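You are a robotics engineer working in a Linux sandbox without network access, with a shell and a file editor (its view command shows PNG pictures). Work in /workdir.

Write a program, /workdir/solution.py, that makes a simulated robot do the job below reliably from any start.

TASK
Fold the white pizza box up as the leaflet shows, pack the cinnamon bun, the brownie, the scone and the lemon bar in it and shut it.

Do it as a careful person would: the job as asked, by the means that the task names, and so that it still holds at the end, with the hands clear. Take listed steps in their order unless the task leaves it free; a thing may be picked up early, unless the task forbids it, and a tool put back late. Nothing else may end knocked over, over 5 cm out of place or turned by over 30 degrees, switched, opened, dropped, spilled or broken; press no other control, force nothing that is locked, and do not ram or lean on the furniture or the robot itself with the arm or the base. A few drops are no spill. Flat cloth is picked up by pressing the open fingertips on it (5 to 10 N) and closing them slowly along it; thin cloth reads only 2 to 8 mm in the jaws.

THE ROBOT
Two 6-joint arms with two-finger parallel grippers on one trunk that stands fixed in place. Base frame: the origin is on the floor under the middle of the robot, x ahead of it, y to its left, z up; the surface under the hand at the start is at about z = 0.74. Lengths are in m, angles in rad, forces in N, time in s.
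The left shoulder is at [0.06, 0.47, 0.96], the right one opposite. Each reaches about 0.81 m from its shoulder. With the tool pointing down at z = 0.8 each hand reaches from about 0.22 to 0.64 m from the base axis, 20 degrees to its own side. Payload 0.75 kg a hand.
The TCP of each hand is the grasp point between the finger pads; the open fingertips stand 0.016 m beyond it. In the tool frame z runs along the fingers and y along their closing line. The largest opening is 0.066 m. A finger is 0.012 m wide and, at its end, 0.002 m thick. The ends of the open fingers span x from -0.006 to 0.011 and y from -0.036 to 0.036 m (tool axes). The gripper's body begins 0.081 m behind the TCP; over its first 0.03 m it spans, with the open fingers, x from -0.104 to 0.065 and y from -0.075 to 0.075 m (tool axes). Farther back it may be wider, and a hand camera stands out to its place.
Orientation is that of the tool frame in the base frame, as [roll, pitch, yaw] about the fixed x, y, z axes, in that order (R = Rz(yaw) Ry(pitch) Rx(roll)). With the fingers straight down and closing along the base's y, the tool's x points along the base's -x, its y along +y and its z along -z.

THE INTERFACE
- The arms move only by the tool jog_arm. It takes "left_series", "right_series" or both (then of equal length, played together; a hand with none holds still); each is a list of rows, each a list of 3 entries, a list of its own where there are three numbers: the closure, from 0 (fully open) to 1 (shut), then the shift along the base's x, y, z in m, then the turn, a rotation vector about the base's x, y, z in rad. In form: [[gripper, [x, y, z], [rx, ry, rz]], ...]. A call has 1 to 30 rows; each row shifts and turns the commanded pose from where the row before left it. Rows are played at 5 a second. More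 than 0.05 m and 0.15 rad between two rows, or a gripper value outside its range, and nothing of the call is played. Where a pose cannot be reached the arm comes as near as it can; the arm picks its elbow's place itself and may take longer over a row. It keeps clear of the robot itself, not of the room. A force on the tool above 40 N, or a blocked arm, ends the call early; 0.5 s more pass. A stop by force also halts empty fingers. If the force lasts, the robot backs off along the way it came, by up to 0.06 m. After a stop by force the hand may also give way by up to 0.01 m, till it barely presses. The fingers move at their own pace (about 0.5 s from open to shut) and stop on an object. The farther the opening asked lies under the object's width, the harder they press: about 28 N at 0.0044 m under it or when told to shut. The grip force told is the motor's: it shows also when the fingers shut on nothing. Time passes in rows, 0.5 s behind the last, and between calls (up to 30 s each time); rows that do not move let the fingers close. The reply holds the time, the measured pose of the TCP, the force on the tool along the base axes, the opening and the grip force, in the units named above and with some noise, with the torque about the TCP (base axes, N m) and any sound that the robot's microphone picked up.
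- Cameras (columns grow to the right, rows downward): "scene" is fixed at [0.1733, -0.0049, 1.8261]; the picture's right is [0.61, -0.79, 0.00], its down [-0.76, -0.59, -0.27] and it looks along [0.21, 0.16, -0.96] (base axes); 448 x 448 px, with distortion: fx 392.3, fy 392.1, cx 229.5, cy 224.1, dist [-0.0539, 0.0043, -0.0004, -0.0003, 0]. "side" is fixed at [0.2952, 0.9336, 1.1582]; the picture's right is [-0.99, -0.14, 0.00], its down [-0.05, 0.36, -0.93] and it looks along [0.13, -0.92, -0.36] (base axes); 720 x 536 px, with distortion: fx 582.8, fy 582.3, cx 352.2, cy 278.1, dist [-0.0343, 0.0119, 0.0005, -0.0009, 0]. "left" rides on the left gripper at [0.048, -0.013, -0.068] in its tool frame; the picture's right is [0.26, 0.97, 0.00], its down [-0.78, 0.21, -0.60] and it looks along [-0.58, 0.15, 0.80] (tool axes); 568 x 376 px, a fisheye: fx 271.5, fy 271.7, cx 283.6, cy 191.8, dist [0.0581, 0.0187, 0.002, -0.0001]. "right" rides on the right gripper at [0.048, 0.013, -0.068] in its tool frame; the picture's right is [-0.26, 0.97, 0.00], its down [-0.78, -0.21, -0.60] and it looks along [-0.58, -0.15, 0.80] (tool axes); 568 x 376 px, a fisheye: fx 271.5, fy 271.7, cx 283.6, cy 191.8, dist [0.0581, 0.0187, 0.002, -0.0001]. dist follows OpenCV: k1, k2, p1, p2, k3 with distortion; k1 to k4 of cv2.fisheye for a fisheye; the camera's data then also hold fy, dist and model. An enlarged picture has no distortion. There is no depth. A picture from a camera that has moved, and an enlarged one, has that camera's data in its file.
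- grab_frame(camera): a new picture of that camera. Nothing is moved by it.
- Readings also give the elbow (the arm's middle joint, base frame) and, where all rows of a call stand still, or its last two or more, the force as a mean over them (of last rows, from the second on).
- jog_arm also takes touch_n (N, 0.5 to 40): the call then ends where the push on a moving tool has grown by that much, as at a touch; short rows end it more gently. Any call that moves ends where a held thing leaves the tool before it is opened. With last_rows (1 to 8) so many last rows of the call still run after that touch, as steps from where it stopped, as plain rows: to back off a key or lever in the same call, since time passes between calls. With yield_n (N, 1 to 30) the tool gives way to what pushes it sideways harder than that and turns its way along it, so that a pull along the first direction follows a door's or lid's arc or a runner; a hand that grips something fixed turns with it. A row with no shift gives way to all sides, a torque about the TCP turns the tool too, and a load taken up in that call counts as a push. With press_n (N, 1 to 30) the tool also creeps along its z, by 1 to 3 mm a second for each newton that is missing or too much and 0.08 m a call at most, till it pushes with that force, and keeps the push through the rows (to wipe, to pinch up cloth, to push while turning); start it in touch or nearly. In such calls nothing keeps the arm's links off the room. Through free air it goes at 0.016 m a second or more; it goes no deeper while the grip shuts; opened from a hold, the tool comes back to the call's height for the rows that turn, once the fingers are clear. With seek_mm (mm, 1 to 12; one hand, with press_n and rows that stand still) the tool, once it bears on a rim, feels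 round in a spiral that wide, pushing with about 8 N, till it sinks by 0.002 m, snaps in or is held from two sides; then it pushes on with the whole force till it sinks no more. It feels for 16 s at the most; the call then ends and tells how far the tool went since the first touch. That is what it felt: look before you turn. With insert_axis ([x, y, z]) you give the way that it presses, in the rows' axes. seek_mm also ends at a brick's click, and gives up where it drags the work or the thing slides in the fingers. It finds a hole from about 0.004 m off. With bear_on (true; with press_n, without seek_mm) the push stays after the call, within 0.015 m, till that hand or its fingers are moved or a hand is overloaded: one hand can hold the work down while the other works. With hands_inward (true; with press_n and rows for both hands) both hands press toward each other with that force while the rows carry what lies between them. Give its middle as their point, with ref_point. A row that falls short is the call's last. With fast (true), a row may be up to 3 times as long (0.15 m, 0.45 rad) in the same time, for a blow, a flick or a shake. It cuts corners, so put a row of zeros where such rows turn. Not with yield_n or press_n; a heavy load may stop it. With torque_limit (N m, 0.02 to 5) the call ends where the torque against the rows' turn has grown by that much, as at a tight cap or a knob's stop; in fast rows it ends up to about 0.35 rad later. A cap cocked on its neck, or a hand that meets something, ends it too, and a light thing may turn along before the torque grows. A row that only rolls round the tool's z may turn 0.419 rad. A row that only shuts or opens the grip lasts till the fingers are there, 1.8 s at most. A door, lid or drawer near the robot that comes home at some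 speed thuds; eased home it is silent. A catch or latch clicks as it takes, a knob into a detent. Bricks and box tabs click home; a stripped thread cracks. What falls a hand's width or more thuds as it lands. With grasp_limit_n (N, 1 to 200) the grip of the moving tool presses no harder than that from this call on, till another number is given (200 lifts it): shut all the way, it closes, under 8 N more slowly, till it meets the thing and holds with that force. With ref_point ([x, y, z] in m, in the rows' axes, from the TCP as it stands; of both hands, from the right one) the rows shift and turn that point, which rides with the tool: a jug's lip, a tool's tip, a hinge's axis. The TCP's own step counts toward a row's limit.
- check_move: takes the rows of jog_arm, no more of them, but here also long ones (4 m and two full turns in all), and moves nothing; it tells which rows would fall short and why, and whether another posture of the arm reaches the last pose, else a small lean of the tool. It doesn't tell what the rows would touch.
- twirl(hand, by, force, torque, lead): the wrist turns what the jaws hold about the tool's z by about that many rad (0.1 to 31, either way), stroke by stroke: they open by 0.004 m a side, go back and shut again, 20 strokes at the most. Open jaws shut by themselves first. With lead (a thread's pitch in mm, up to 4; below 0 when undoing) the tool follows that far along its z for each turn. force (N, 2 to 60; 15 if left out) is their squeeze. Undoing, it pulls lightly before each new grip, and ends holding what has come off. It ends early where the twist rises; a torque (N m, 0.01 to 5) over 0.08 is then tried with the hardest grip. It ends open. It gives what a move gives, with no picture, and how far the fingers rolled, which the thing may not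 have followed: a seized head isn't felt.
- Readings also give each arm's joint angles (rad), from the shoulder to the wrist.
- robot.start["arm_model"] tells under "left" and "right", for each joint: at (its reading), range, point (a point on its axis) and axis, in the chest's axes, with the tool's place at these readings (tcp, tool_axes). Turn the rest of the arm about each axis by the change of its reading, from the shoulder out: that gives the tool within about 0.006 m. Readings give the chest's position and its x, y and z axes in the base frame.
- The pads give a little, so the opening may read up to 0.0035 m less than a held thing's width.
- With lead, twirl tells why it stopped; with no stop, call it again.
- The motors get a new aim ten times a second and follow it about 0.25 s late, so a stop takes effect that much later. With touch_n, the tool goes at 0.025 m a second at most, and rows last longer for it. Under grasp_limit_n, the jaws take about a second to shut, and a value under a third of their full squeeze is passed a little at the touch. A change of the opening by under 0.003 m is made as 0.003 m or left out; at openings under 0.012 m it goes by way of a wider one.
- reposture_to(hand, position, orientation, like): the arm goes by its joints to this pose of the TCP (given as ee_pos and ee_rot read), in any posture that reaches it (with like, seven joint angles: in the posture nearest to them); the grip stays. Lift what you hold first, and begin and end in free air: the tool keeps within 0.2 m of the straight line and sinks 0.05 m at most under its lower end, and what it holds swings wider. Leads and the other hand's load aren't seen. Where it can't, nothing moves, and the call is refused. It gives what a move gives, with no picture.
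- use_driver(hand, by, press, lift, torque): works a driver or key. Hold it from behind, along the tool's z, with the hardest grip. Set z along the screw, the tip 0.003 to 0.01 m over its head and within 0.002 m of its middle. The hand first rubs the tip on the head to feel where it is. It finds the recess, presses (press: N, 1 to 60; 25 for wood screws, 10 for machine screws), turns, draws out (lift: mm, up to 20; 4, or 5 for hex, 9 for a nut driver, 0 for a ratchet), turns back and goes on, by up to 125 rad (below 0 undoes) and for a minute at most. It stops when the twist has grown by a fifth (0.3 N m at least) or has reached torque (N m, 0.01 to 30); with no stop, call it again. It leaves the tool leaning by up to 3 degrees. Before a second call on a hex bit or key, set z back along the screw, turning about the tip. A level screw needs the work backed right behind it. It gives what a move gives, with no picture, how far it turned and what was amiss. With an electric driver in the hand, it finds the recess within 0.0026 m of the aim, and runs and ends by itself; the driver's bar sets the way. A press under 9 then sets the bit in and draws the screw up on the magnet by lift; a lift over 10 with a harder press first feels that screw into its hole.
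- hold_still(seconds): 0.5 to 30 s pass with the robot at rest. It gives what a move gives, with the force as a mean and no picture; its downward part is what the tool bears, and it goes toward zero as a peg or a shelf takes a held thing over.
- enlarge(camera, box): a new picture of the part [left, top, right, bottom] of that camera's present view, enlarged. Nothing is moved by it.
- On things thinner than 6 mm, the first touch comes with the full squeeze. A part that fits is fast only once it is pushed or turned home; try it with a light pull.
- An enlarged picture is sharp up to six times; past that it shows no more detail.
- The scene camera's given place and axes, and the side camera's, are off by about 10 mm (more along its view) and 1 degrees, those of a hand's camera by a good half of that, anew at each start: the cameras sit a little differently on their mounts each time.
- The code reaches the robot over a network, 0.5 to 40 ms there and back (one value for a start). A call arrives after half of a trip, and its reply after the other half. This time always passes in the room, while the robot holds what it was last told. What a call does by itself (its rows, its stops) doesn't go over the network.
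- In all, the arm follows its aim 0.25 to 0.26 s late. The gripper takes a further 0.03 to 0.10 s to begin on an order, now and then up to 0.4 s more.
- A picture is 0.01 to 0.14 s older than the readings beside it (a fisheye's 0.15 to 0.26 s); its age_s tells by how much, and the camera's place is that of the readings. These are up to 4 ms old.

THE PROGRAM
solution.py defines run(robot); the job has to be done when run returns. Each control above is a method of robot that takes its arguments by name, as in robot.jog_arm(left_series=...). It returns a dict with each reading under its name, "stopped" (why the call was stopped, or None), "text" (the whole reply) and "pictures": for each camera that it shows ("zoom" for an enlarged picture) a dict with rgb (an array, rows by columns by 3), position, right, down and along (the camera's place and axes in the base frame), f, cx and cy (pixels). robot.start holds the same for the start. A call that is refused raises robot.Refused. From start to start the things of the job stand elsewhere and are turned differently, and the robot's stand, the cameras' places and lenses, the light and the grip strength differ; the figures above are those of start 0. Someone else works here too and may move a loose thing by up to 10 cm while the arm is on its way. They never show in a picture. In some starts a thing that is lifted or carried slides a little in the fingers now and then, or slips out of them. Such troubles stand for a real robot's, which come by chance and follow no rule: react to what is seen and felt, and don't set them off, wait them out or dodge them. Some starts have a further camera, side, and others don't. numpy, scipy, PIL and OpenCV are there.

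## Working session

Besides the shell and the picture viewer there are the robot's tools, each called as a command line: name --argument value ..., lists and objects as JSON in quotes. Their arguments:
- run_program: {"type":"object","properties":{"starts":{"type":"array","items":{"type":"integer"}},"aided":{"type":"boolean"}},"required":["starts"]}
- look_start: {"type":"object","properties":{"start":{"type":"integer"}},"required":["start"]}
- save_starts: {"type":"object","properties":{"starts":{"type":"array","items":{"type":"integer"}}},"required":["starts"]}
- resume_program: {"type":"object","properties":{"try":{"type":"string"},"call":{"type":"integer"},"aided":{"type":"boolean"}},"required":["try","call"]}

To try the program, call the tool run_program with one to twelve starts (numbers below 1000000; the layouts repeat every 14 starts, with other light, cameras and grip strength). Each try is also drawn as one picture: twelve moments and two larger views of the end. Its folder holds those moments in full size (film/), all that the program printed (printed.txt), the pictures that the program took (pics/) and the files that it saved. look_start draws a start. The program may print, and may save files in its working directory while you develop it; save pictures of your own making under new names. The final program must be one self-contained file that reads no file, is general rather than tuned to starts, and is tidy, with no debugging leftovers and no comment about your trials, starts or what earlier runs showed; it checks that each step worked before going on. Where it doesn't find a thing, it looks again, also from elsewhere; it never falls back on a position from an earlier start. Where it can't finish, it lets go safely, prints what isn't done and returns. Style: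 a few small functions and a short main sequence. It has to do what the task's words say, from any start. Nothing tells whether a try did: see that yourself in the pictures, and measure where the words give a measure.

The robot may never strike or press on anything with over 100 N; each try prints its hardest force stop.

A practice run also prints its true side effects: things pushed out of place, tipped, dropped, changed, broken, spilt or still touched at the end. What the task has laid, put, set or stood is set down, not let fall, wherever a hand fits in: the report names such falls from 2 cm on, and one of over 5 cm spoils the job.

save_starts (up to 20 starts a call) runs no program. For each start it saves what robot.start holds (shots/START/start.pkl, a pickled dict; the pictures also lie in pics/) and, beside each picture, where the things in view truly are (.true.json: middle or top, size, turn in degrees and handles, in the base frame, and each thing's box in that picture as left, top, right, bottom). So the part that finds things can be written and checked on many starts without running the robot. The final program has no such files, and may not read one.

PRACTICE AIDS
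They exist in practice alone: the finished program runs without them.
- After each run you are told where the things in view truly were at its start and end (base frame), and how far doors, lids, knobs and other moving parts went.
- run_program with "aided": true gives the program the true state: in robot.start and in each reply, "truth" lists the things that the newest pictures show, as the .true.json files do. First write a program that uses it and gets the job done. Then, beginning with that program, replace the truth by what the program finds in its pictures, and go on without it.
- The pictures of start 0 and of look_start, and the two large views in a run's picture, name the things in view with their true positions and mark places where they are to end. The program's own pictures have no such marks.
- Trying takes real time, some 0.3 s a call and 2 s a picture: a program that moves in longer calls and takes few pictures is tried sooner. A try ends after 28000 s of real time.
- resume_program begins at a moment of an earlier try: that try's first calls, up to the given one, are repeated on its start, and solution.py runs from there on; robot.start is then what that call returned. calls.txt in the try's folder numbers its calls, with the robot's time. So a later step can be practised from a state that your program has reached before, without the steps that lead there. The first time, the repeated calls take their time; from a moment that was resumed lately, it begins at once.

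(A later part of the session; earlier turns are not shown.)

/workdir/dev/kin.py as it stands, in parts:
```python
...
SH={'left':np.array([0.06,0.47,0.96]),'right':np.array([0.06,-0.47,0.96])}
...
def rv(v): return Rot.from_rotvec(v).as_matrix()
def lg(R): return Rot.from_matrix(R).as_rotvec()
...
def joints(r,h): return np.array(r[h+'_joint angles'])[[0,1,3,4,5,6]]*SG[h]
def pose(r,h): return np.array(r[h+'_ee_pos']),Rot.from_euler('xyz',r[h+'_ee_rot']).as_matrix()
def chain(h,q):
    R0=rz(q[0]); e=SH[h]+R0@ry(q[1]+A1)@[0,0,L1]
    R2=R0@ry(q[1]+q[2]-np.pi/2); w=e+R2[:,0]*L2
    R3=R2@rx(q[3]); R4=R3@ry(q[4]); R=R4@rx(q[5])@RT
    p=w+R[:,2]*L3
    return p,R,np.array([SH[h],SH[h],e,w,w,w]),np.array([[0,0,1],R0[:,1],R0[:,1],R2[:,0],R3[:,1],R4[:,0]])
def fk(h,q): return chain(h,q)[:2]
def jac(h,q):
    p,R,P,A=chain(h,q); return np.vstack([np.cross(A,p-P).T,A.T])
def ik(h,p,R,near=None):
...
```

run_program --starts '[1]'

```text
start 1: the program ran to its end; ended at 328 s after 388 calls; force stops 0; side effects: none; picture: runs/004_start1/film.png
truly, at the start (base frame, m): white pizza box middle [0.39, 0.006, 0.741], turned 180.0 degrees; cinnamon bun middle [0.442, 0.301, 0.762], turned 17.0 degrees; white pizza box inside top [0.39, 0.004, 0.743], turned 180.0 degrees; brownie middle [0.356, 0.277, 0.761], turned 23.0 degrees; scone middle [0.328, 0.365, 0.763], turned 37.0 degrees; lemon bar middle [0.414, 0.39, 0.76], turned 102.0 degrees; white pizza box right side middle [0.287, 0.006, 0.741], turned to -0.0 degrees (shut 90.0, open 0.0); white pizza box right back ear middle [0.287, -0.101, 0.741], turned to 0.0 degrees (shut 90.0, open 0.0); white pizza box right front ear middle [0.288, 0.114, 0.741], turned to -0.0 degrees (shut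 90.0, open 0.0); white pizza box back wall middle [0.389, -0.101, 0.741], turned to -0.0 degrees (shut 90.0, open 0.0); white pizza box front wall middle [0.39, 0.113, 0.741], turned to -0.0 degrees (shut 90.0, open 0.0); white pizza box wall top middle [0.39, 0.142, 0.741], turned to -0.0 degrees (shut 90.0, open 0.0); white pizza box right lid wing middle [0.298, -0.206, 0.741], turned to 0.0 degrees (shut 90.0, open 0.0); white pizza box left side middle [0.492, 0.006, 0.741], turned to -0.0 degrees (shut 90.0, open 0.0); white pizza box inner wall middle [0.39, 0.171, 0.741], turned to 0.0 degrees (shut 90.0, open 0.0); white pizza box lid middle [0.389, -0.203, 0.741], turned to 0.0 degrees (shut 90.0, open 0.0)
truly, at the end (base frame, m): white pizza box middle [0.39, 0.006, 0.741], turned 180.0 degrees; cinnamon bun middle [0.442, 0.301, 0.762], turned 17.0 degrees; white pizza box inside top [0.39, 0.004, 0.743], turned 180.0 degrees; brownie middle [0.356, 0.277, 0.761], turned 23.0 degrees; scone middle [0.328, 0.365, 0.763], turned 37.0 degrees; lemon bar middle [0.414, 0.39, 0.76], turned 102.0 degrees; white pizza box front wall middle [0.39, 0.113, 0.741], turned to -0.0 degrees (shut 90.0, open 0.0); white pizza box left front ear middle [0.492, 0.114, 0.741], turned to -0.0 degrees (shut 90.0, open 0.0); white pizza box wall top middle [0.39, 0.142, 0.741], turned to -0.0 degrees (shut 90.0, open 0.0); white pizza box left side middle [0.492, 0.006, 0.741], turned to -0.0 degrees (shut 90.0, open 0.0); white pizza box inner wall middle [0.39, 0.171, 0.741], turned to 0.0 degrees (shut 90.0, open 0.0); white pizza box right front ear middle [0.288, 0.114, 0.741], turned to -0.0 degrees (shut 90.0, open 0.0); white pizza box right side middle [0.287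, 0.006, 0.741], turned to -0.0 degrees (shut 90.0, open 0.0); white pizza box back wall middle [0.389, -0.101, 0.741], turned to -0.0 degrees (shut 90.0, open 0.0); white pizza box left back ear middle [0.491, -0.101, 0.741], turned to 0.0 degrees (shut 90.0, open 0.0); white pizza box right back ear middle [0.287, -0.101, 0.741], turned to 0.0 degrees (shut 90.0, open 0.0)
truly, parts that move: white pizza box right side turns from 90 (shut) to 0 (open) degrees: -0 at the start, -0 to -0 on the way, -0 at the end; white pizza box right back ear turns from 90 (shut) to 0 (open) degrees: 0 at the start, 0 to 0 on the way, 0 at the end; white pizza box right front ear turns from 90 (shut) to 0 (open) degrees: -0 at the start, -0 to -0 on the way, -0 at the end; white pizza box back wall turns from 90 (shut) to 0 (open) degrees: -0 at the start, -0 to -0 on the way, -0 at the end; white pizza box front wall turns from 90 (shut) to 0 (open) degrees: -0 at the start, -0 to -0 on the way, -0 at the end; white pizza box wall top turns from 90 (shut) to 0 (open) degrees: -0 at the start, -0 to -0 on the way, -0 at the end; white pizza box right lid wing turns from 90 (shut) to 0 (open) degrees: 0 at the start, 0 to 0 on the way, 0 at the end; white pizza box left side turns from 90 (shut) to 0 (open) degrees: -0 at the start, -0 to -0 on the way, -0 at the end
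58 -0.1142  0.8608] err [-3.3 -0.2  2.3] [-0.2  2.   1.3] F [-4.0, -2.1, 1.7] open 0.066
 right 284.1 [0.4523 0.0266 0.8071] err [-0.9 -3.8 -0.9] [ 0.2  0.  -0.3] F [-6.1, -6.7, 1.8] open 0.066
 right 285.3 [0.4527 0.0264 0.8067] err [-0.5 -4.  -1.3] [ 0.   0.  -0.3] F [-5.0, -6.1, 1.5] open 0.066
 right 287.9 [ 0.366  -0.1305  0.8493] err [ 1.7 -1.6 -1.2] [0.1 1.8 0.2] F [2.9, 5.0, -2.6] open 0.066
 right 289.0 [ 0.3658 -0.1308  0.8489] err [ 1.5 -1.9 -1.6] [0.  1.7 0.3] F [3.1, 4.7, -2.0] open 0.066
 right 291.3 [ 0.4715 -0.0519  0.8285] err [-3.6 -2.3  0.7] [-0.4 -0.1  0.8] F [-7.1, -6.8, 0.7] open 0.066
 right 292.4 [ 0.4718 -0.0512  0.829 ] err [-3.3 -1.6  1.2] [-0.3  0.1  0.7] F [-7.7, -6.9, 0.0] open 0.066
 right 295.7 [ 0.4048 -0.0522  0.8854] err [ 1.4 -0.9 -6.8] [-0.9  2.7 -0.5] F [7.1, 7.6, -0.8] open 0.066
 right 296.8 [ 0.4048 -0.0525  0.8854] err [ 1.4 -1.2 -6.8] [-0.9  2.7 -0.4] F [4.9, 7.6, -1.1] open 0.066
 right 300.5 [ 0.4562 -0.0254  0.875 ] err [-2.4  1.6 -9.5] [-0.9  0.8  0. ] F [7.8, 6.1, -1.4] open 0.066
 right 301.7 [ 0.456  -0.0258  0.8751] err [-2.6  1.2 -9.4] [-0.7  0.8 -0.2] F [6.1, 5.2, -1.6] open 0.066
 right 305.1 [0.4294 0.0045 0.8692] err [ 11.4 -11.4   3.1] [  3.5  17.9 -28.2] F [4.5, 4.3, 0.9] open 0.066
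 right 306.2 [0.4293 0.0045 0.869 ] err [ 11.3 -11.4   2.9] [  3.5  17.9 -28.2] F [4.1, 4.7, 0.4] open 0.066
 right 308.0 [ 0.3431 -0.157   0.8807] err [ 10.4 -10.3   5.7] [  2.8  19.3 -26.4] F [4.1, 3.7, -1.8] open 0.066
 right 309.1 [ 0.3426 -0.157   0.8809] err [  9.9 -10.3   5.9] [  3.   19.6 -26.4] F [4.2, 4.4, -1.9] open 0.066
 right 312.3 [ 0.4864 -0.114   0.8512] err [  7.7 -13.5   7.5] [  5.8   6.1 -31.5] F [-5.2, -3.4, 0.5] open 0.066
 right 313.4 [ 0.4867 -0.1139  0.851 ] err [  8.  -13.4   7.3] [  5.8   6.2 -31.4] F [-5.2, -4.1, 1.0] open 0.066
 right 314.7 [ 0.438  -0.1122  0.8759] err [ 11.1 -11.    0.5] [  8.    7.7 -31.6] F [6.3, 4.7, -1.1] open 0.066
 right 315.8 [ 0.4376 -0.1128  0.8756] err [ 10.7 -11.6   0.2] [  7.9   7.5 -31.4] F [5.0, 5.1, -1.6] open 0.066
 right 317.2 [ 0.3714 -0.02    0.8587] err [  7.2 -14.6   8.6] [  6.9  -3.  -31.1] F [-4.6, -7.5, -0.1] open 0.066
 right 318.3 [ 0.3716 -0.0199  0.8588] err [  7.4 -14.5   8.7] [  6.9  -3.  -31.1] F [-3.3, -5.2, 0.8] open 0.066
 right 323.1 [ 0.4382 -0.131   0.8176] err [ 5.4 -9.7 10.1] [ -3.8  23.6 -23.9] F [-6.3, -3.4, 1.1] open 0.066
 right 324.2 [ 0.4383 -0.1311  0.8176] err [ 5.5 -9.8 10.1] [ -3.8  23.5 -23.8] F [-4.1, -2.0, 1.4] open 0.066
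```

```bash
cd /workdir; cat > dev/an1.py <<'EOF'
import sys; sys.path.append('dev')
from kin import *
import pickle
np.set_printoptions(linewidth=200,suppress=True,precision=2)
L=pickle.load(open('runs/004_start1/log.pkl','rb'))
prev={}
data=[]
for e in L:
    r=e['r']
    for h in SH:
        qc=ik(h,*e['cmd'][h]); q=joints(r,h); qp=ik(h,*pose(r,h))
        if qc is None or qp is None: continue
        if h in prev and (np.abs(qc-prev[h]).max()>1e-6):
            tau=jac(h,q).T@np.r_[r[h+'_contact_force'],r[h+'_torque']]
            data.append((h,e['tag'],qc,q,qc-prev[h],tau))
            if e['tag']=='far' or len(data)<45: print(h[0],e['tag'].ljust(5),'dq',np.round((qc-prev[h])*1000).astype(int),'e',np.round((qc-q)*1000,0).astype(int),'tau',tau, np.round(q[3:],2))
        prev[h]=qc
pickle.dump(data,open('tmp/d.pkl','wb'))
for e in L:
    if 'short' in e['r']['text'] or 'keep' in e['r']['text']: print(e['r']['text'][-600:])
EOF
python3 dev/an1.py
```

```text
l far   dq [-969  874 -289 1099 -804  483] e [-10   1 -19  22  14 -23] tau [ 0.66 -0.2   1.29 -0.19  0.79  0.02] [1.08 0.6  0.51]
l small dq [ 8  5 -9 -4 -4 11] e [ -6   3 -19  19  15 -23] tau [ 0.3  -0.14  1.24 -0.24  0.61 -0.01] [1.08 0.6  0.52]
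l small dq [ 8  5 -9 -4 -3 12] e [ -4   3 -19  22  14 -24] tau [ 0.66 -0.2   1.43 -0.25  0.84 -0.02] [1.07 0.6  0.53]
l small dq [ 8  5 -9 -4 -3 12] e [ -1   5 -19  24  11 -27] tau [ 0.46  0.41  1.78 -0.35  0.73 -0.03] [1.06 0.6  0.55]
l small dq [ -8  -5   9   4   3 -12] e [-10   0  -9  31  16 -38] tau [-0.07 -0.03  0.41 -0.08  0.13  0.02] [1.06 0.59 0.55]
l small dq [ -8  -5   9   4   3 -12] e [-11  -5  -2  31  15 -41] tau [-0.82 -0.47 -1.29  0.19 -0.66  0.01] [1.06 0.6  0.54]
l small dq [ -8  -5   9   4   4 -11] e [-14  -9  -3  29  16 -39] tau [-0.25  0.39 -1.17  0.23 -0.71  0.03] [1.07 0.6  0.52]
l small dq [ -8  -5   9   4   4 -11] e [-11 -14   1  31  14 -41] tau [-0.54  0.41 -1.26  0.2  -0.81  0.01] [1.07 0.61 0.51]
l small dq [ -8  -5   9   3   4 -11] e [-11 -18  -1  29  16 -40] tau [-1.05  0.04 -1.78  0.22 -1.08 -0.02] [1.08 0.61 0.5 ]
l small dq [ -9  -5   9   3   4 -11] e [-11 -15  -2  30  13 -40] tau [-0.26  0.79 -1.15  0.23 -0.8   0.01] [1.08 0.61 0.49]
l small dq [ 9  5 -9 -3 -4 11] e [ -4 -11 -10  27  12 -31] tau [-0.52  0.93 -0.26 -0.05 -0.5  -0.03] [1.08 0.61 0.49]
l small dq [ 8  5 -9 -3 -4 11] e [ -2  -6 -17  28  11 -34] tau [ 0.14  0.82  1.19 -0.28  0.3  -0.04] [1.08 0.61 0.51]
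l small dq [ 8  5 -9 -4 -4 11] e [ -5  -1 -17  26  12 -32] tau [ 0.18  0.96  1.68 -0.38  0.48 -0.03] [1.07 0.6  0.52]
l small dq [ 5 -8 16 10 -6 -9] e [ -2 -10  -1  33  11 -40] tau [-0.6   0.16 -0.84  0.1  -0.54 -0.  ] [1.08 0.6  0.52]
l small dq [ 5 -8 16 10 -6 -9] e [ -4 -18   2  33  11 -42] tau [-0.81  0.61 -1.34  0.21 -0.88  0.03] [1.09 0.59 0.51]
l small dq [ 5 -8 15 11 -6 -9] e [ -2 -17   0  33  11 -41] tau [-0.95  0.85 -1.18  0.15 -0.92  0.02] [1.1  0.59 0.5 ]
l small dq [ -5   8 -15 -11   6   9] e [ -7  -7 -18  29  13 -33] tau [ 0.11  0.73  1.1  -0.28  0.19 -0.04] [1.09 0.59 0.5 ]
l small dq [ -5   8 -16 -10   6   9] e [-12   1 -19  26  15 -33] tau [ 0.56  0.36  1.02 -0.19  0.45 -0.03] [1.08 0.6  0.51]
l small dq [ -5   8 -16 -10   6   9] e [-14   8 -15  29  14 -34] tau [ 0.94 -0.19  1.28 -0.19  0.8  -0.04] [1.07 0.6  0.52]
l small dq [ -5   8 -16 -10   7   9] e [-13   7 -19  24  16 -30] tau [ 0.46  0.14  1.69 -0.3   0.73  0.01] [1.06 0.61 0.52]
l small dq [ -5   9 -16 -10   7   9] e [-12   8 -19  23  15 -28] tau [ 0.35  0.02  1.41 -0.28  0.63 -0.03] [1.06 0.61 0.53]
l small dq [ -5   9 -16 -10   7   9] e [-12   7 -20  22  15 -29] tau [ 0.26  0.33  1.7  -0.4   0.63 -0.05] [1.05 0.62 0.54]
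l small dq [ 5 -9 16 10 -7 -9] e [ -7  -1  -4  30   9 -37] tau [-0.48  0.01 -0.65  0.05 -0.37 -0.02] [1.05 0.62 0.54]
l small dq [ 5 -9 16 10 -7 -9] e [ -5 -10   0  31  10 -39] tau [-0.64  0.32 -1.25  0.16 -0.75 -0.02] [1.06 0.61 0.53]
l small dq [ 5 -8 16 10 -7 -9] e [ -5 -18  -1  31  12 -41] tau [-0.87  0.69 -1.16  0.18 -0.87  0.04] [1.07 0.6  0.52]
l small dq [  0  -9  -2 -13   5  16] e [ -5 -17  -3  29  14 -35] tau [-0.79  1.48 -0.03 -0.12 -0.7  -0.03] [1.06 0.61 0.53]
l small dq [  0  -9  -2 -13   5  16] e [ -5 -15  -4  27  15 -33] tau [-0.54  1.03 -0.64  0.06 -0.75 -0.01] [1.05 0.61 0.55]
l small dq [  0  -9  -2 -13   5  16] e [ -7 -18  -8  26  15 -31] tau [-0.98  1.51 -0.24 -0.15 -0.85 -0.07] [1.03 0.62 0.56]
l small dq [  0   9   2  13  -5 -16] e [ -7  -8  -6  32  10 -42] tau [ 0.05 -0.03 -0.59  0.16 -0.17  0.04] [1.04 0.62 0.56]
l small dq [  0   9   2  13  -5 -16] e [ -7   1  -5  33  10 -42] tau [ 0.3  -0.5  -0.68  0.18 -0.02  0.01] [1.05 0.61 0.54]
l small dq [  0   9   2  13  -5 -16] e [ -7  10  -3  33  10 -42] tau [-0.58 -0.8  -0.63  0.12 -0.17  0.04] [1.07 0.61 0.52]
l small dq [  0   9   1  13  -5 -16] e [ -7  11  -7  29  12 -36] tau [ 0.14 -1.09 -0.82  0.2   0.03  0.  ] [1.08 0.6  0.5 ]
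l small dq [  0   9   1  13  -4 -16] e [ -7   8  -5  30  12 -37] tau [ 0.36 -0.96 -0.56  0.18  0.16  0.02] [1.1  0.6  0.49]
l small dq [  0   9   1  13  -4 -16] e [ -7   6  -6  31  13 -41] tau [ 0.15 -0.47 -0.09  0.07  0.2   0.03] [1.11 0.59 0.48]
l small dq [  0  -9  -1 -13   4  16] e [ -7  -3  -7  23  15 -26] tau [-0.68  0.35 -0.42 -0.01 -0.51 -0.04] [1.1  0.59 0.48]
l small dq [  0  -9  -1 -13   4  16] e [ -7 -12  -9  24  16 -28] tau [-0.17  1.19 -0.12 -0.04 -0.48 -0.03] [1.09 0.6  0.5 ]
l small dq [  0  -9  -1 -13   5  16] e [ -7 -16 -10  26  14 -30] tau [-0.48  1.61  0.19 -0.13 -0.55 -0.02] [1.07 0.6  0.51]
l far   dq [   32   313  -613 -1059   428  -979] e [  3   7 -33 -11  14  -5] tau [0.13 0.14 1.47 0.07 1.16 0.05] [ 0.05  1.03 -0.49]
l small dq [  6   7 -15  -1   7   7] e [  4   7 -38 -11  20   6] tau [-0.19  0.53  1.9  -0.11  1.26 -0.03] [ 0.05  1.03 -0.49]
l small dq [  6   8 -15  -1   7   7] e [  4  10 -41 -10  21   8] tau [-0.16  1.07  2.51 -0.11  1.54 -0.05] [ 0.05  1.04 -0.49]
l small dq [  6   8 -15  -1   7   7] e [  6  11 -44 -11  21   8] tau [-0.08  0.78  2.52 -0.06  1.7  -0.02] [ 0.05  1.04 -0.48]
l small dq [-6 -8 15  1 -7 -7] e [ -1   3 -29 -10  18   1] tau [ 0.13 -0.25 -0.53  0.11 -0.3   0.04] [ 0.05  1.04 -0.48]
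l small dq [-6 -8 15  1 -7 -7] e [ -5  -5 -21  -9  16  -3] tau [ 0.09 -0.29 -1.25  0.06 -0.85  0.01] [ 0.05  1.03 -0.48]
l small dq [-6 -7 15  1 -7 -7] e [ -4 -11 -23  -8  16  -3] tau [ 0.14 -0.57 -1.86  0.12 -1.22  0.04] [ 0.05  1.03 -0.49]
l far   dq [ -39 -295  412  824 -577 -783] e [ -3 -26  -3  -9  -2  15] tau [-0.51  0.71 -1.08  0.09 -0.7   0.  ] [ 0.87  0.47 -1.29]
l far   dq [ 223 -178  122 -799  331 1777] e [ -6 -19  -7  19   5 -16] tau [-0.58  0.42 -1.13 -0.18 -0.91 -0.04] [0.05 0.79 0.52]
l far   dq [  41  359 -260 -933 -202  -87] e [ -1   5 -37   8  17 -11] tau [-1.22 -0.49  1.2   0.04  1.05  0.01] [-0.87  0.58  0.42]
l far   dq [-230 -352  287 1045  327  807] e [-12 -25   8  24 -11 -12] tau [-0.3   0.23 -1.42 -0.18 -1.   -0.11] [0.15 0.93 1.23]
l far   dq [ 102  393 -428 -823 -248  752] e [ -2  -7 -10  -6 -20   1] tau [-0.87  0.25  1.71  0.16  1.18  0.03] [-0.64  0.7   1.97]
l far   dq [  -31    71   -74   313    23 -2222] e [ -2   1 -27  -6  12  -1] tau [-0.46 -0.26  1.38  0.04  1.05  0.05] [-0.33  0.69 -0.25]
l far   dq [   63  -390   536   363   154 -1121] e [  9 -15 -11 -18   9  15] tau [-0.44  0.16 -1.37 -0.12 -0.98  0.05] [ 0.05  0.84 -1.39]
l far   dq [  44  -68  106  145 -272 -360] e [  6 -22   5 -14 -17  10] tau [-0.47  0.02 -1.87 -0.04 -1.07  0.02] [ 0.19  0.6  -1.74]
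l far   dq [   3  382 -759 -141  301  808] e [  7  16 -53 -21  21  24] tau [ 0.27  1.01  2.54 -0.    1.62 -0.03] [ 0.06  0.86 -0.95]
l far   dq [  214  -285   687 -1056  -127  1197] e [ -2 -19  -1 -19   9  16] tau [ 0.86  0.21 -1.54 -0.3  -1.02 -0.04] [-1.    0.74  0.26]
l far   dq [ -295   265  -240  1942    93 -2595] e [ -2   0 -23  -7   1   5] tau [ 0.4  -0.34  1.18 -0.23  0.85  0.01] [ 0.93  0.85 -2.33]
l far   dq [  229  -215   185 -1056  -389  1101] e [  7 -24   6 -63 -13  60] tau [-0.28  0.19 -1.74 -0.07 -0.96 -0.01] [-0.07  0.47 -1.28]
l far   dq [-309  -17 -187  146  600 2731] e [ -99   -1 -151 -298  321 4543] tau [0.71 0.84 0.84 0.4  0.33 0.29] [ 0.31  0.74 -3.03]
l far   dq [ 129  424 -880   23  437 -164] e [ -19  293 -725 -248  589 4387] tau [0.3  0.25 1.51 0.18 0.99 0.23] [ 0.28  0.91 -3.04]
r far   dq [1003  892 -629 -338 -606 1097] e [  5  17 -24 -15   8  24] tau [-0.73  0.7   1.82 -0.03  1.02 -0.05] [-0.32  0.81  1.07]
r far   dq [ -328   254  -251   611   116 -1714] e [  8  -9  20 -24 -49  10] tau [ 0.43  0.84  2.21 -0.14  1.44  0.01] [ 0.3   0.98 -0.63]
r far   dq [ -15  130 -302  127  110 1462] e [  1   9 -20  -4   7  15] tau [ 1.16  1.06  2.53 -0.12  1.95 -0.06] [0.4  1.03 0.83]
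r far   dq [   97  -544   837  -569  -210 -1826] e [ 16 -33  53 -46 -69  39] tau [ 0.08  0.06 -1.78  0.08 -1.14  0.09] [-0.12  0.9  -1.02]
r far   dq [-346  240 -171 1126   33 -663] e [  4  -7  25  24 -53 -32] tau [ 1.24 -0.26  1.15 -0.13  0.98 -0.02] [ 0.93  0.92 -1.61]
r far   dq [ 330  310 -511 -568 -123 2373] e [  4  13 -31 -13  17  15] tau [ 0.41  0.15  1.93 -0.09  1.39 -0.02] [0.4  0.72 0.71]
r far   dq [ 154 -550  834 -949 -116 -247] e [ 18  -3  11 -63  -5  70] tau [ 0.47  0.58 -1.33  0.01 -0.92  0.06] [-0.5   0.63  0.41]
r far   dq [-205  551 -994  618  563  440] e [ -2  16 -28   3   6  12] tau [ 0.23  0.82  2.42 -0.07  1.87 -0.07] [0.06 1.18 0.91]
r far   dq [  111  -215   177   -59   118 -1687] e [ 13 -42  55 -26 -55  10] tau [-0.4  -0.41 -2.51 -0.03 -2.14  0.06] [ 0.03  1.36 -0.78]
r far   dq [-211   49   57  613 -287 1495] e [ -6 -21  11   7  -7 -12] tau [-0.98  0.05 -2.05  0.09 -1.76 -0.04] [0.61 1.03 0.74]
r far   dq [  261     2   -17  -605  -109 -1644] e [  75  -72  161 -161 -209 -413] tau [-0.61 -1.05 -1.83 -0.01 -1.2   0.07] [ 0.17  1.12 -0.5 ]
r far   dq [-188 -510  846  407 -203  173] e [ 111  -35   47 -175 -146 -331] tau [-0.2   0.3  -1.45  0.17 -0.98 -0.03] [ 0.59  0.85 -0.41]
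r far   dq [-114  472 -703 -105  269 1793] e [  27   82 -148  -50  172 -482] tau [ 0.43  0.36  1.78 -0.11  1.12 -0.03] [0.36 0.8  1.53]
r far   dq [  94 -164  165 -118    1 -346] e [  57   46 -103 -116  136 -437] tau [-0.53 -0.08 -2.15  0.16 -1.45  0.07] [0.31 0.84 1.14]
r far   dq [ 270  227 -341 -212  216  879] e [   6  116 -196   67  188 -572] tau [-0.21  0.88  2.64  0.01  1.66 -0.05] [-0.09  1.    2.15]
r far   dq [ -398  -192   641   802  -608 -3873] e [  40  -47  160  162 -267 -702] tau [ 0.72  0.46  2.2  -0.13  1.3   0.12] [ 0.62  0.85 -1.59]
nd out of reach, approached as far as the arm can: row 10 (row 10: joint 6 at its end (1 is at the shoulder); short by 0.005 m and 0.07 rad)
right_ee_pos: [0.2988, -0.4477, 1.023]
right_ee_rot: [3.121, -0.002, -3.06]
right_contact_force: [0.4, -0.5, 0.3]
right_torque: [0.01, -0.01, 0.0]
right_opening: 0.066
right_grip_force: 0.1
right_joint angles: [0.075, -0.386, 0.0, 2.082, 0.021, 1.447, -0.01]
right_elbow: [0.0031, -0.474, 1.26]
left joints allow a turn about the tool's z of: [6.109, 0.0]
chest position: [0.0001, -0.0001, 0.96]
chest axes: [[1.0, 0.0, 0.0], [0.0, 1.0, 0.0], [0.0, 0.0, 1.0]]
d out of reach, approached as far as the arm can: row 2 (row 2: joint 6 at its end (1 is at the shoulder); short by 0.011 m and 0.035 rad)
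right_ee_pos: [0.2988, -0.4478, 1.023]
right_ee_rot: [3.121, -0.002, -3.06]
right_contact_force: [-1.2, -0.2, -0.2]
right_torque: [-0.04, 0.01, 0.0]
right_opening: 0.066
right_grip_force: 0.0
right_joint angles: [0.075, -0.386, 0.0, 2.082, 0.021, 1.447, -0.01]
right_elbow: [0.0031, -0.474, 1.26]
left joints allow a turn about the tool's z of: [6.109, 0.0]
chest position: [0.0001, -0.0001, 0.96]
chest axes: [[1.0, 0.0, 0.0], [0.0, 1.0, 0.0], [0.0, 0.0, 1.0]]
nd out of reach, approached as far as the arm can: row 1 (row 1: joint 6 at its end (1 is at the shoulder); short by 0.025 m and 0.122 rad)
right_ee_pos: [0.2988, -0.4477, 1.023]
right_ee_rot: [3.121, -0.002, -3.06]
right_contact_force: [0.3, -0.4, 0.4]
right_torque: [-0.01, -0.01, 0.0]
right_opening: 0.066
right_grip_force: 0.2
right_joint angles: [0.075, -0.386, 0.0, 2.082, 0.021, 1.447, -0.01]
right_elbow: [0.0031, -0.474, 1.26]
left joints allow a turn about the tool's z of: [6.109, 0.0]
chest position: [0.0001, -0.0001, 0.96]
chest axes: [[1.0, 0.0, 0.0], [0.0, 1.0, 0.0], [0.0, 0.0, 1.0]]
ht_ee_pos: [0.4294, 0.0045, 0.8692]
right_ee_rot: [3.109, 0.29, -1.841]
right_contact_force: [4.5, 4.3, 0.9]
right_torque: [-0.03, 0.05, -0.06]
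right_opening: 0.066
right_grip_force: 0.1
right_joint angles: [0.859, 0.812, 0.0, 0.969, 0.169, 1.119, -0.503]
right_elbow: [0.2289, -0.2741, 1.1229]
right hand out of reach, approached as far as the arm can: row 14 (row 14: the arm would meet the other arm; short by 0.004 m and 0.14 rad)
right joints allow a turn about the tool's z of: [3.491, 0.0]
chest position: [0.0001, -0.0001, 0.96]
chest axes: [[1.0, 0.0, 0.0], [0.0, 1.0, 0.0], [0.0, 0.0, 1.0]]
```

```bash
cd /workdir; cat > dev/an2.py <<'EOF'
import sys; sys.path.append('dev')
from kin import *
import pickle
from scipy.optimize import least_squares
import cv2
np.set_printoptions(linewidth=200,suppress=True,precision=2)
L=pickle.load(open('runs/004_start1/log.pkl','rb'))
print(L[0]['r']['text'])
panels=[]
for h in SH:
    D=[];prev=None
    for e in L:
        r=e['r']
        if 'out of reach' in r['text'] and h+' hand out' in r['text']: break
        P,R=e['cmd'][h]
        qc=ik(h,P,R)
        if qc is None: continue
        if prev is not None and np.abs(qc-prev[2]).max()>1e-6:
            # direction at the end of the move
            t=lg(R@prev[1].T); q1=ik(h,P-(P-prev[0])*0.1,rv(-0.1*t)@R)
            if q1 is not None: D.append((P,R,joints(r,h),qc-prev[2],qc-q1,e['tag'],r))
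        prev=(P,R,qc)
    def E(x): return np.array([ik(h,P+x[:3],R@rv(x[3:6]))-q for P,R,q,_,_,_,_ in D])
    far=np.array([d[5]=='far' for d in D]); S=np.array([np.tanh(d[4]/0.003) for d in D])
    def res(x): return ((E(x)-S*x[6:12]-x[12:18])[far]).ravel()
    o=least_squares(lambda x:np.r_[res(x),0.3*x[12:]],np.zeros(18),loss='soft_l1',f_scale=0.005)
    print(h,o.x.reshape(-1,3)[:2]*1000,o.x[6:12]*1000,o.x[12:]*1000)
    print(np.c_[res(o.x).reshape(-1,6)*1000,S[far]])
    e=E(o.x)
    im=np.full((600,1700,3),255,'u1')
    qq=np.array([d[2] for d in D])
    for j in range(6):
        y0=50+100*j; cv2.line(im,(0,y0),(1700,y0),(200,200,200))
        for i in range(len(D)-1):
            cv2.line(im,(i*10,int(y0-e[i,j]*1500)),(i*10+10,int(y0-e[i+1,j]*1500)),(0,0,255))
            cv2.line(im,(i*10+10,y0),(i*10+10,int(y0-np.clip(D[i+1][3][j],-.03,.03)*1500)),(255,0,0))
    panels.append(im)
cv2.imwrite('tmp/m.png',np.vstack(panels))
EOF
python3 dev/an2.py
```

```text
clock: 3.0
left_ee_pos: [0.301, 0.4509, 1.019]
left_ee_rot: [-3.14, -0.002, 3.063]
left_contact_force: [2.7, -0.9, 0.5]
left_torque: [0.04, 0.05, 0.05]
left_opening: 0.066
left_grip_force: 0.1
left_joint angles: [0.079, -0.375, 0.0, 2.087, 0.002, 1.431, 0.0]
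left_elbow: [0.0051, 0.4741, 1.261]
right_ee_pos: [0.3003, -0.4461, 1.0222]
right_ee_rot: [3.121, -0.002, -3.063]
right_contact_force: [3.6, 0.6, 2.1]
right_torque: [0.04, -0.05, -0.02]
right_opening: 0.066
right_grip_force: 0.1
right_joint angles: [0.082, -0.377, 0.0, 2.079, 0.021, 1.443, 0.0]
right_elbow: [0.0049, -0.4749, 1.2611]
left joints allow a turn about the tool's z of: [2.967, -2.967]
right joints allow a turn about the tool's z of: [2.967, -2.967]
chest position: [0.0001, -0.0001, 0.96]
chest axes: [[1.0, 0.0, 0.0], [0.0, 1.0, 0.0], [0.0, 0.0, 1.0]]
left [[  1.48   1.73   5.2 ]
 [  3.07 -13.47  -7.36]] [ 2.74 11.72 11.25  6.85  2.87  7.87] [  2.9  -23.4   -5.3   -4.82   2.37  -0.  ]
[[  0.66  -4.82  -0.29 -12.41   3.99   4.74  -1.     1.    -1.     1.    -1.     1.  ]
 [ -0.13  -1.13   3.79   4.62   0.52  -4.02   1.     1.    -0.99  -1.    -1.    -1.  ]
 [ -0.77  -4.25   1.95  10.05  -8.89  -0.05  -0.8   -1.     1.     1.    -1.    -1.  ]
 [ -1.23   2.02   3.93  13.2   -0.6   -9.41   1.    -0.97  -0.16  -0.97   1.     1.  ]
 [  2.07   2.41  -6.99   5.39   9.69 -12.22  -0.78   1.    -1.    -1.    -1.     1.  ]
 [  0.08  -1.3   -0.83   1.53   0.66  -0.84  -1.    -1.     1.     1.    -1.     1.  ]
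 [  1.79  -2.22   2.74  -8.01  -2.68  -0.42   0.99   1.    -1.    -1.     0.68   1.  ]
 [ -3.62  -4.81   7.6   -9.17  -6.72   2.67   0.53   1.    -1.     1.     1.    -1.  ]
 [  2.26   5.88 -13.63  -3.99   9.39   4.81   1.    -1.     1.     1.     1.    -1.  ]
 [ -0.04   0.17  -1.48   5.7   -4.44  -7.79   0.78  -0.91   1.     1.    -1.    -1.  ]
 [  4.36  13.83 -26.3    1.67   9.     2.5    0.32   1.    -1.    -1.     1.     1.  ]
 [ -4.07  -0.32   1.14  -8.8   -1.86  -0.2    1.    -1.     1.    -1.     1.     1.  ]
 [ -2.28   2.97  -2.68   2.4    5.93   1.67  -1.     1.    -1.     1.     1.    -1.  ]
 [  0.87  -1.71   2.87 -21.52 -14.87  17.56   1.    -0.99   0.97  -1.     0.76   1.  ]]Traceback (most recent call last):
  File "/workdir/dev/an2.py", line 26, in <module>
    o=least_squares(lambda x:np.r_[res(x),0.3*x[12:]],np.zeros(18),loss='soft_l1',f_scale=0.005)
    return func(*args, **kwargs)
    result = trf(vector_fun.fun, vector_fun.jac, x0, f0, J0, lb, ub, ftol, xtol,
                 gtol, max_nfev, x_scale, loss_function, tr_solver,
                 tr_options.copy(), verbose, callback=callback_wrapped)
    return trf_no_bounds(
        fun, jac, x0, f0, J0, ftol, xtol, gtol, max_nfev, x_scale,
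        loss_function, tr_solver, tr_options, verbose, callback=callback)
    f_new = fun(x_new)
    self._update_fun()
    ~~~~~~~~~~~~~~~~^^
    self.f = self.fun_wrapped(xp_copy(self.x))
             ~~~~~~~~~~~~~~~~^^^^^^^^^^^^^^^^^
    return np.atleast_1d(self.fun(x))
                         ~~~~~~~~^^^
    return self.f(x, *self.args, **self.kwargs)
           ~~~~~~^^^^^^^^^^^^^^^^^^^^^^^^^^^^^^
  File "/workdir/dev/an2.py", line 26, in <lambda>
    o=least_squares(lambda x:np.r_[res(x),0.3*x[12:]],np.zeros(18),loss='soft_l1',f_scale=0.005)
                                   ~~~^^^
  File "/workdir/dev/an2.py", line 25, in res
    def res(x): return ((E(x)-S*x[6:12]-x[12:18])[far]).ravel()
                         ~^^^
  File "/workdir/dev/an2.py", line 23, in E
    def E(x): return np.array([ik(h,P+x[:3],R@rv(x[3:6]))-q for P,R,q,_,_,_,_ in D])
                               ~~~~~~~~~~~~~~~~~~~~~~~~~~^~
TypeError: unsupported operand type(s) for -: 'NoneType' and 'float'
```

View /workdir/tmp/m.png

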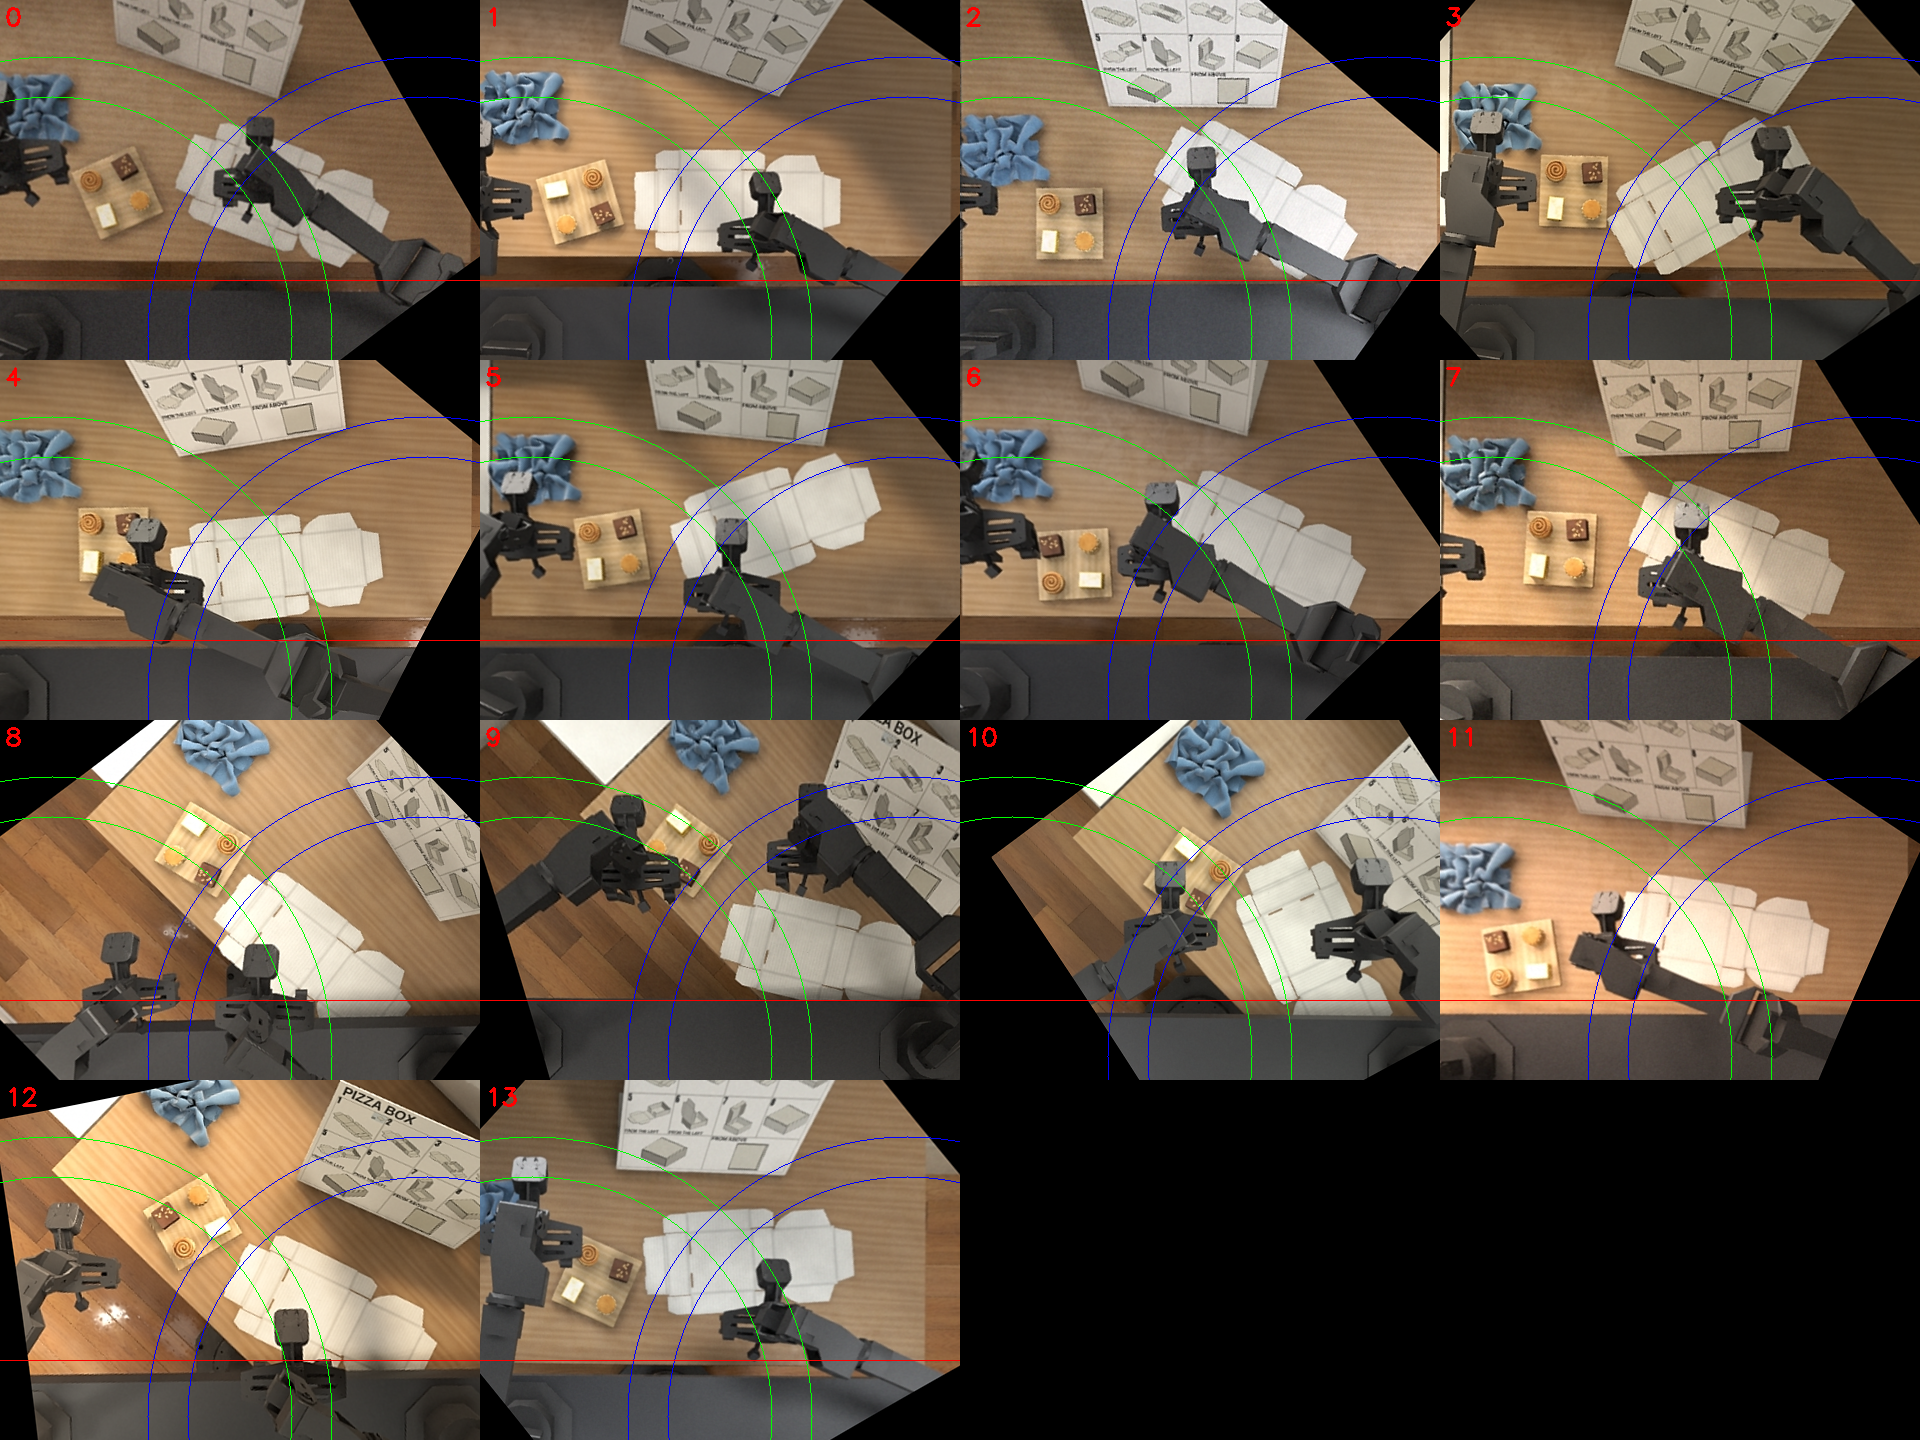

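```bash
cd /workdir; cat > dev/an2.py <<'EOF'
import sys; sys.path.append('dev')
from kin import *
import pickle
from scipy.optimize import least_squares
import cv2
np.set_printoptions(linewidth=200,suppress=True,precision=1)
L=pickle.load(open('runs/004_start1/log.pkl','rb'))
st=pickle.load(open('shots/1/start.pkl','rb'))
def grav(h,q):
    p,R,P,A=chain(h,q); e,w=P[2],P[3]
    pts=[(SH[h]+e)/2,(e+w)/2,w+R[:,2]*0.1-R[:,0]*0.02]; up=[2,4,6]; ms=[0.8,0.9,0.85]
    t=np.zeros(6)
    for c,u,m in zip(pts,up,ms): t[:u]+=np.cross(A[:u],c-P[:u])[:,2]*m*9.81
    return t
panels=[]
for h in SH:
    D=[];prev=None
    R0=pose(st,h)[1]; off=R0.T@np.diag([-1,1,-1.])
    for e in L:
        r=e['r']
        if h+' hand out' in r['text']: break
        P,R=e['cmd'][h]; R=R@off
        qc=ik(h,P,R)
        if qc is None: continue
        if prev is not None and np.abs(qc-prev[2]).max()>1e-6:
            t=lg(R@prev[1].T); q1=ik(h,P-(P-prev[0])*0.1,rv(-0.1*t)@R)
            if q1 is not None: D.append((P,R,joints(r,h),qc-prev[2],qc-q1,e['tag'],r))
        prev=(P,R,qc)
    def E(x): return np.array([np.linalg.solve(jac(h,q),np.r_[P+x[:3]-fk(h,q)[0],lg(R@rv(x[3:6])@fk(h,q)[1].T)]) for P,R,q,_,_,_,_ in D])
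    far=np.array([d[5]=='far' for d in D]); S=np.array([np.tanh(d[4]/0.003) for d in D]); G=np.array([grav(h,d[2]) for d in D])
    def res(x): return ((E(x)-S*x[6:12]-G*x[12:18])[far]).ravel()
    o=least_squares(lambda x:np.r_[res(x),0.01*x[12:]],np.zeros(18),loss='soft_l1',f_scale=0.005)
    print(h,o.x[:6]*1000,o.x[6:12]*1000,o.x[12:]*1000)
    print(np.c_[res(o.x).reshape(-1,6)*1000,S[far]])
    e=E(o.x)-G*o.x[12:]
    im=np.full((420,1600,3),255,'u1')
    for j in range(6):
        y0=35+70*j; cv2.line(im,(0,y0),(1700,y0),(200,200,200))
        for i in range(len(D)-1):
            cv2.line(im,(i*10,int(y0-e[i,j]*1500)),(i*10+10,int(y0-e[i+1,j]*1500)),(0,0,255))
            cv2.line(im,(i*10+10,y0),(i*10+10,int(y0-np.clip(D[i+1][3][j],-.02,.02)*1500)),(255,0,0))
    panels.append(im)
cv2.imwrite('tmp/m.png',np.vstack(panels))
EOF
python3 dev/an2.py 2>&1 | tail -40
```

```text
left [ 0.4  1.4  4.8  1.1  4.4 -5.8] [ 2.9 14.2 11.3  6.   2.9 10.2] [-0.   3.2  0.3 20.  13.7  8.1]
[[  1.5  -8.6  -1.7 -18.7   6.2   2.4  -1.    1.   -1.    1.   -1.    1. ]
 [  0.3   0.    4.   -1.9   2.4  -1.5   1.    1.   -1.   -1.   -1.   -1. ]
 [ -0.6  -0.7   2.1   9.   -3.5  -5.7  -0.8  -1.    1.    1.   -1.   -1. ]
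 [ -0.8   1.    8.4   9.4   2.4 -11.2   1.   -1.   -0.4  -1.    1.    1. ]
 [  3.1   1.8  -5.8   0.7  10.4  -9.2  -0.9   1.   -1.   -1.   -1.    1. ]
 [  0.9  -1.9  -1.4  -1.9   2.   -2.1  -1.   -1.    1.    1.   -1.    1. ]
 [  2.9  -1.5   2.9  -8.8  -2.2   3.5   1.    1.   -1.   -1.    0.9   1. ]
 [ -2.1  -3.3   8.3 -10.8  -3.3   5.6   0.2   1.   -1.    1.    1.   -1. ]
 [  1.9   5.6 -14.5  -9.   10.6   5.8   1.   -1.    1.    1.    1.   -1. ]
 [ -0.4  -1.3  -2.6   1.8  -0.7  -9.2   0.8  -0.9   1.    1.   -1.   -1. ]
 [  4.5  13.8 -23.9  -4.3  12.8  -1.    0.5   1.   -1.   -1.    1.    1. ]
 [ -3.8  -0.5   2.3 -12.2  -4.1   2.7   1.   -1.    1.   -1.    1.    1. ]
 [ -1.9   2.1  -4.7  -9.4   5.8   2.3  -1.    1.   -1.    1.    1.   -1. ]
 [  0.8  -0.7   3.  -23.9  -7.8  10.9   1.   -1.    1.   -1.   -0.4   1. ]]
right [ 3.8  2.2 12.2 -5.  -5.6 -4.3] [ 2.3 14.5 11.7  3.6  3.1  5.8] [  0.    2.3   3.   13.8   8.7 -93.5]
[[ -4.7   1.2  -5.4   1.1   0.7   0.4   1.    1.   -1.   -1.    0.7   1. ]
 [ -1.6  -3.9   7.7  -0.5  -7.5  -4.1  -1.    1.   -1.    1.    1.   -1. ]
 [ -1.8  -1.3   3.1  -5.9   2.2   8.3   0.6   1.   -1.    0.6  -0.9   1. ]
 [ -0.9  -4.    4.1   0.1  -3.4   2.    1.   -1.    1.   -1.   -1.   -1. ]
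 [ -2.1  -0.2   2.9   1.2  -1.6   2.5  -1.    1.   -1.    1.    1.   -1. ]
 [ -0.5   0.6  -3.2  -2.6   5.6  -0.1   1.    1.   -1.   -1.    1.    1. ]
 [ -0.6   2.4  -3.8   1.4   2.4  -2.9   1.   -1.    1.   -1.   -1.    1. ]
 [ -2.4   3.3  -3.6   4.2  -3.8   3.   -1.    1.   -1.    1.    1.    1. ]
 [ -2.5   5.7  -8.7   4.8   1.1  -1.1   1.   -1.    1.   -1.    1.   -1. ]
 [ -4.5  -3.5   8.3   2.3 -11.8 -14.5  -0.9  -1.    1.    1.   -1.    1. ]]
```

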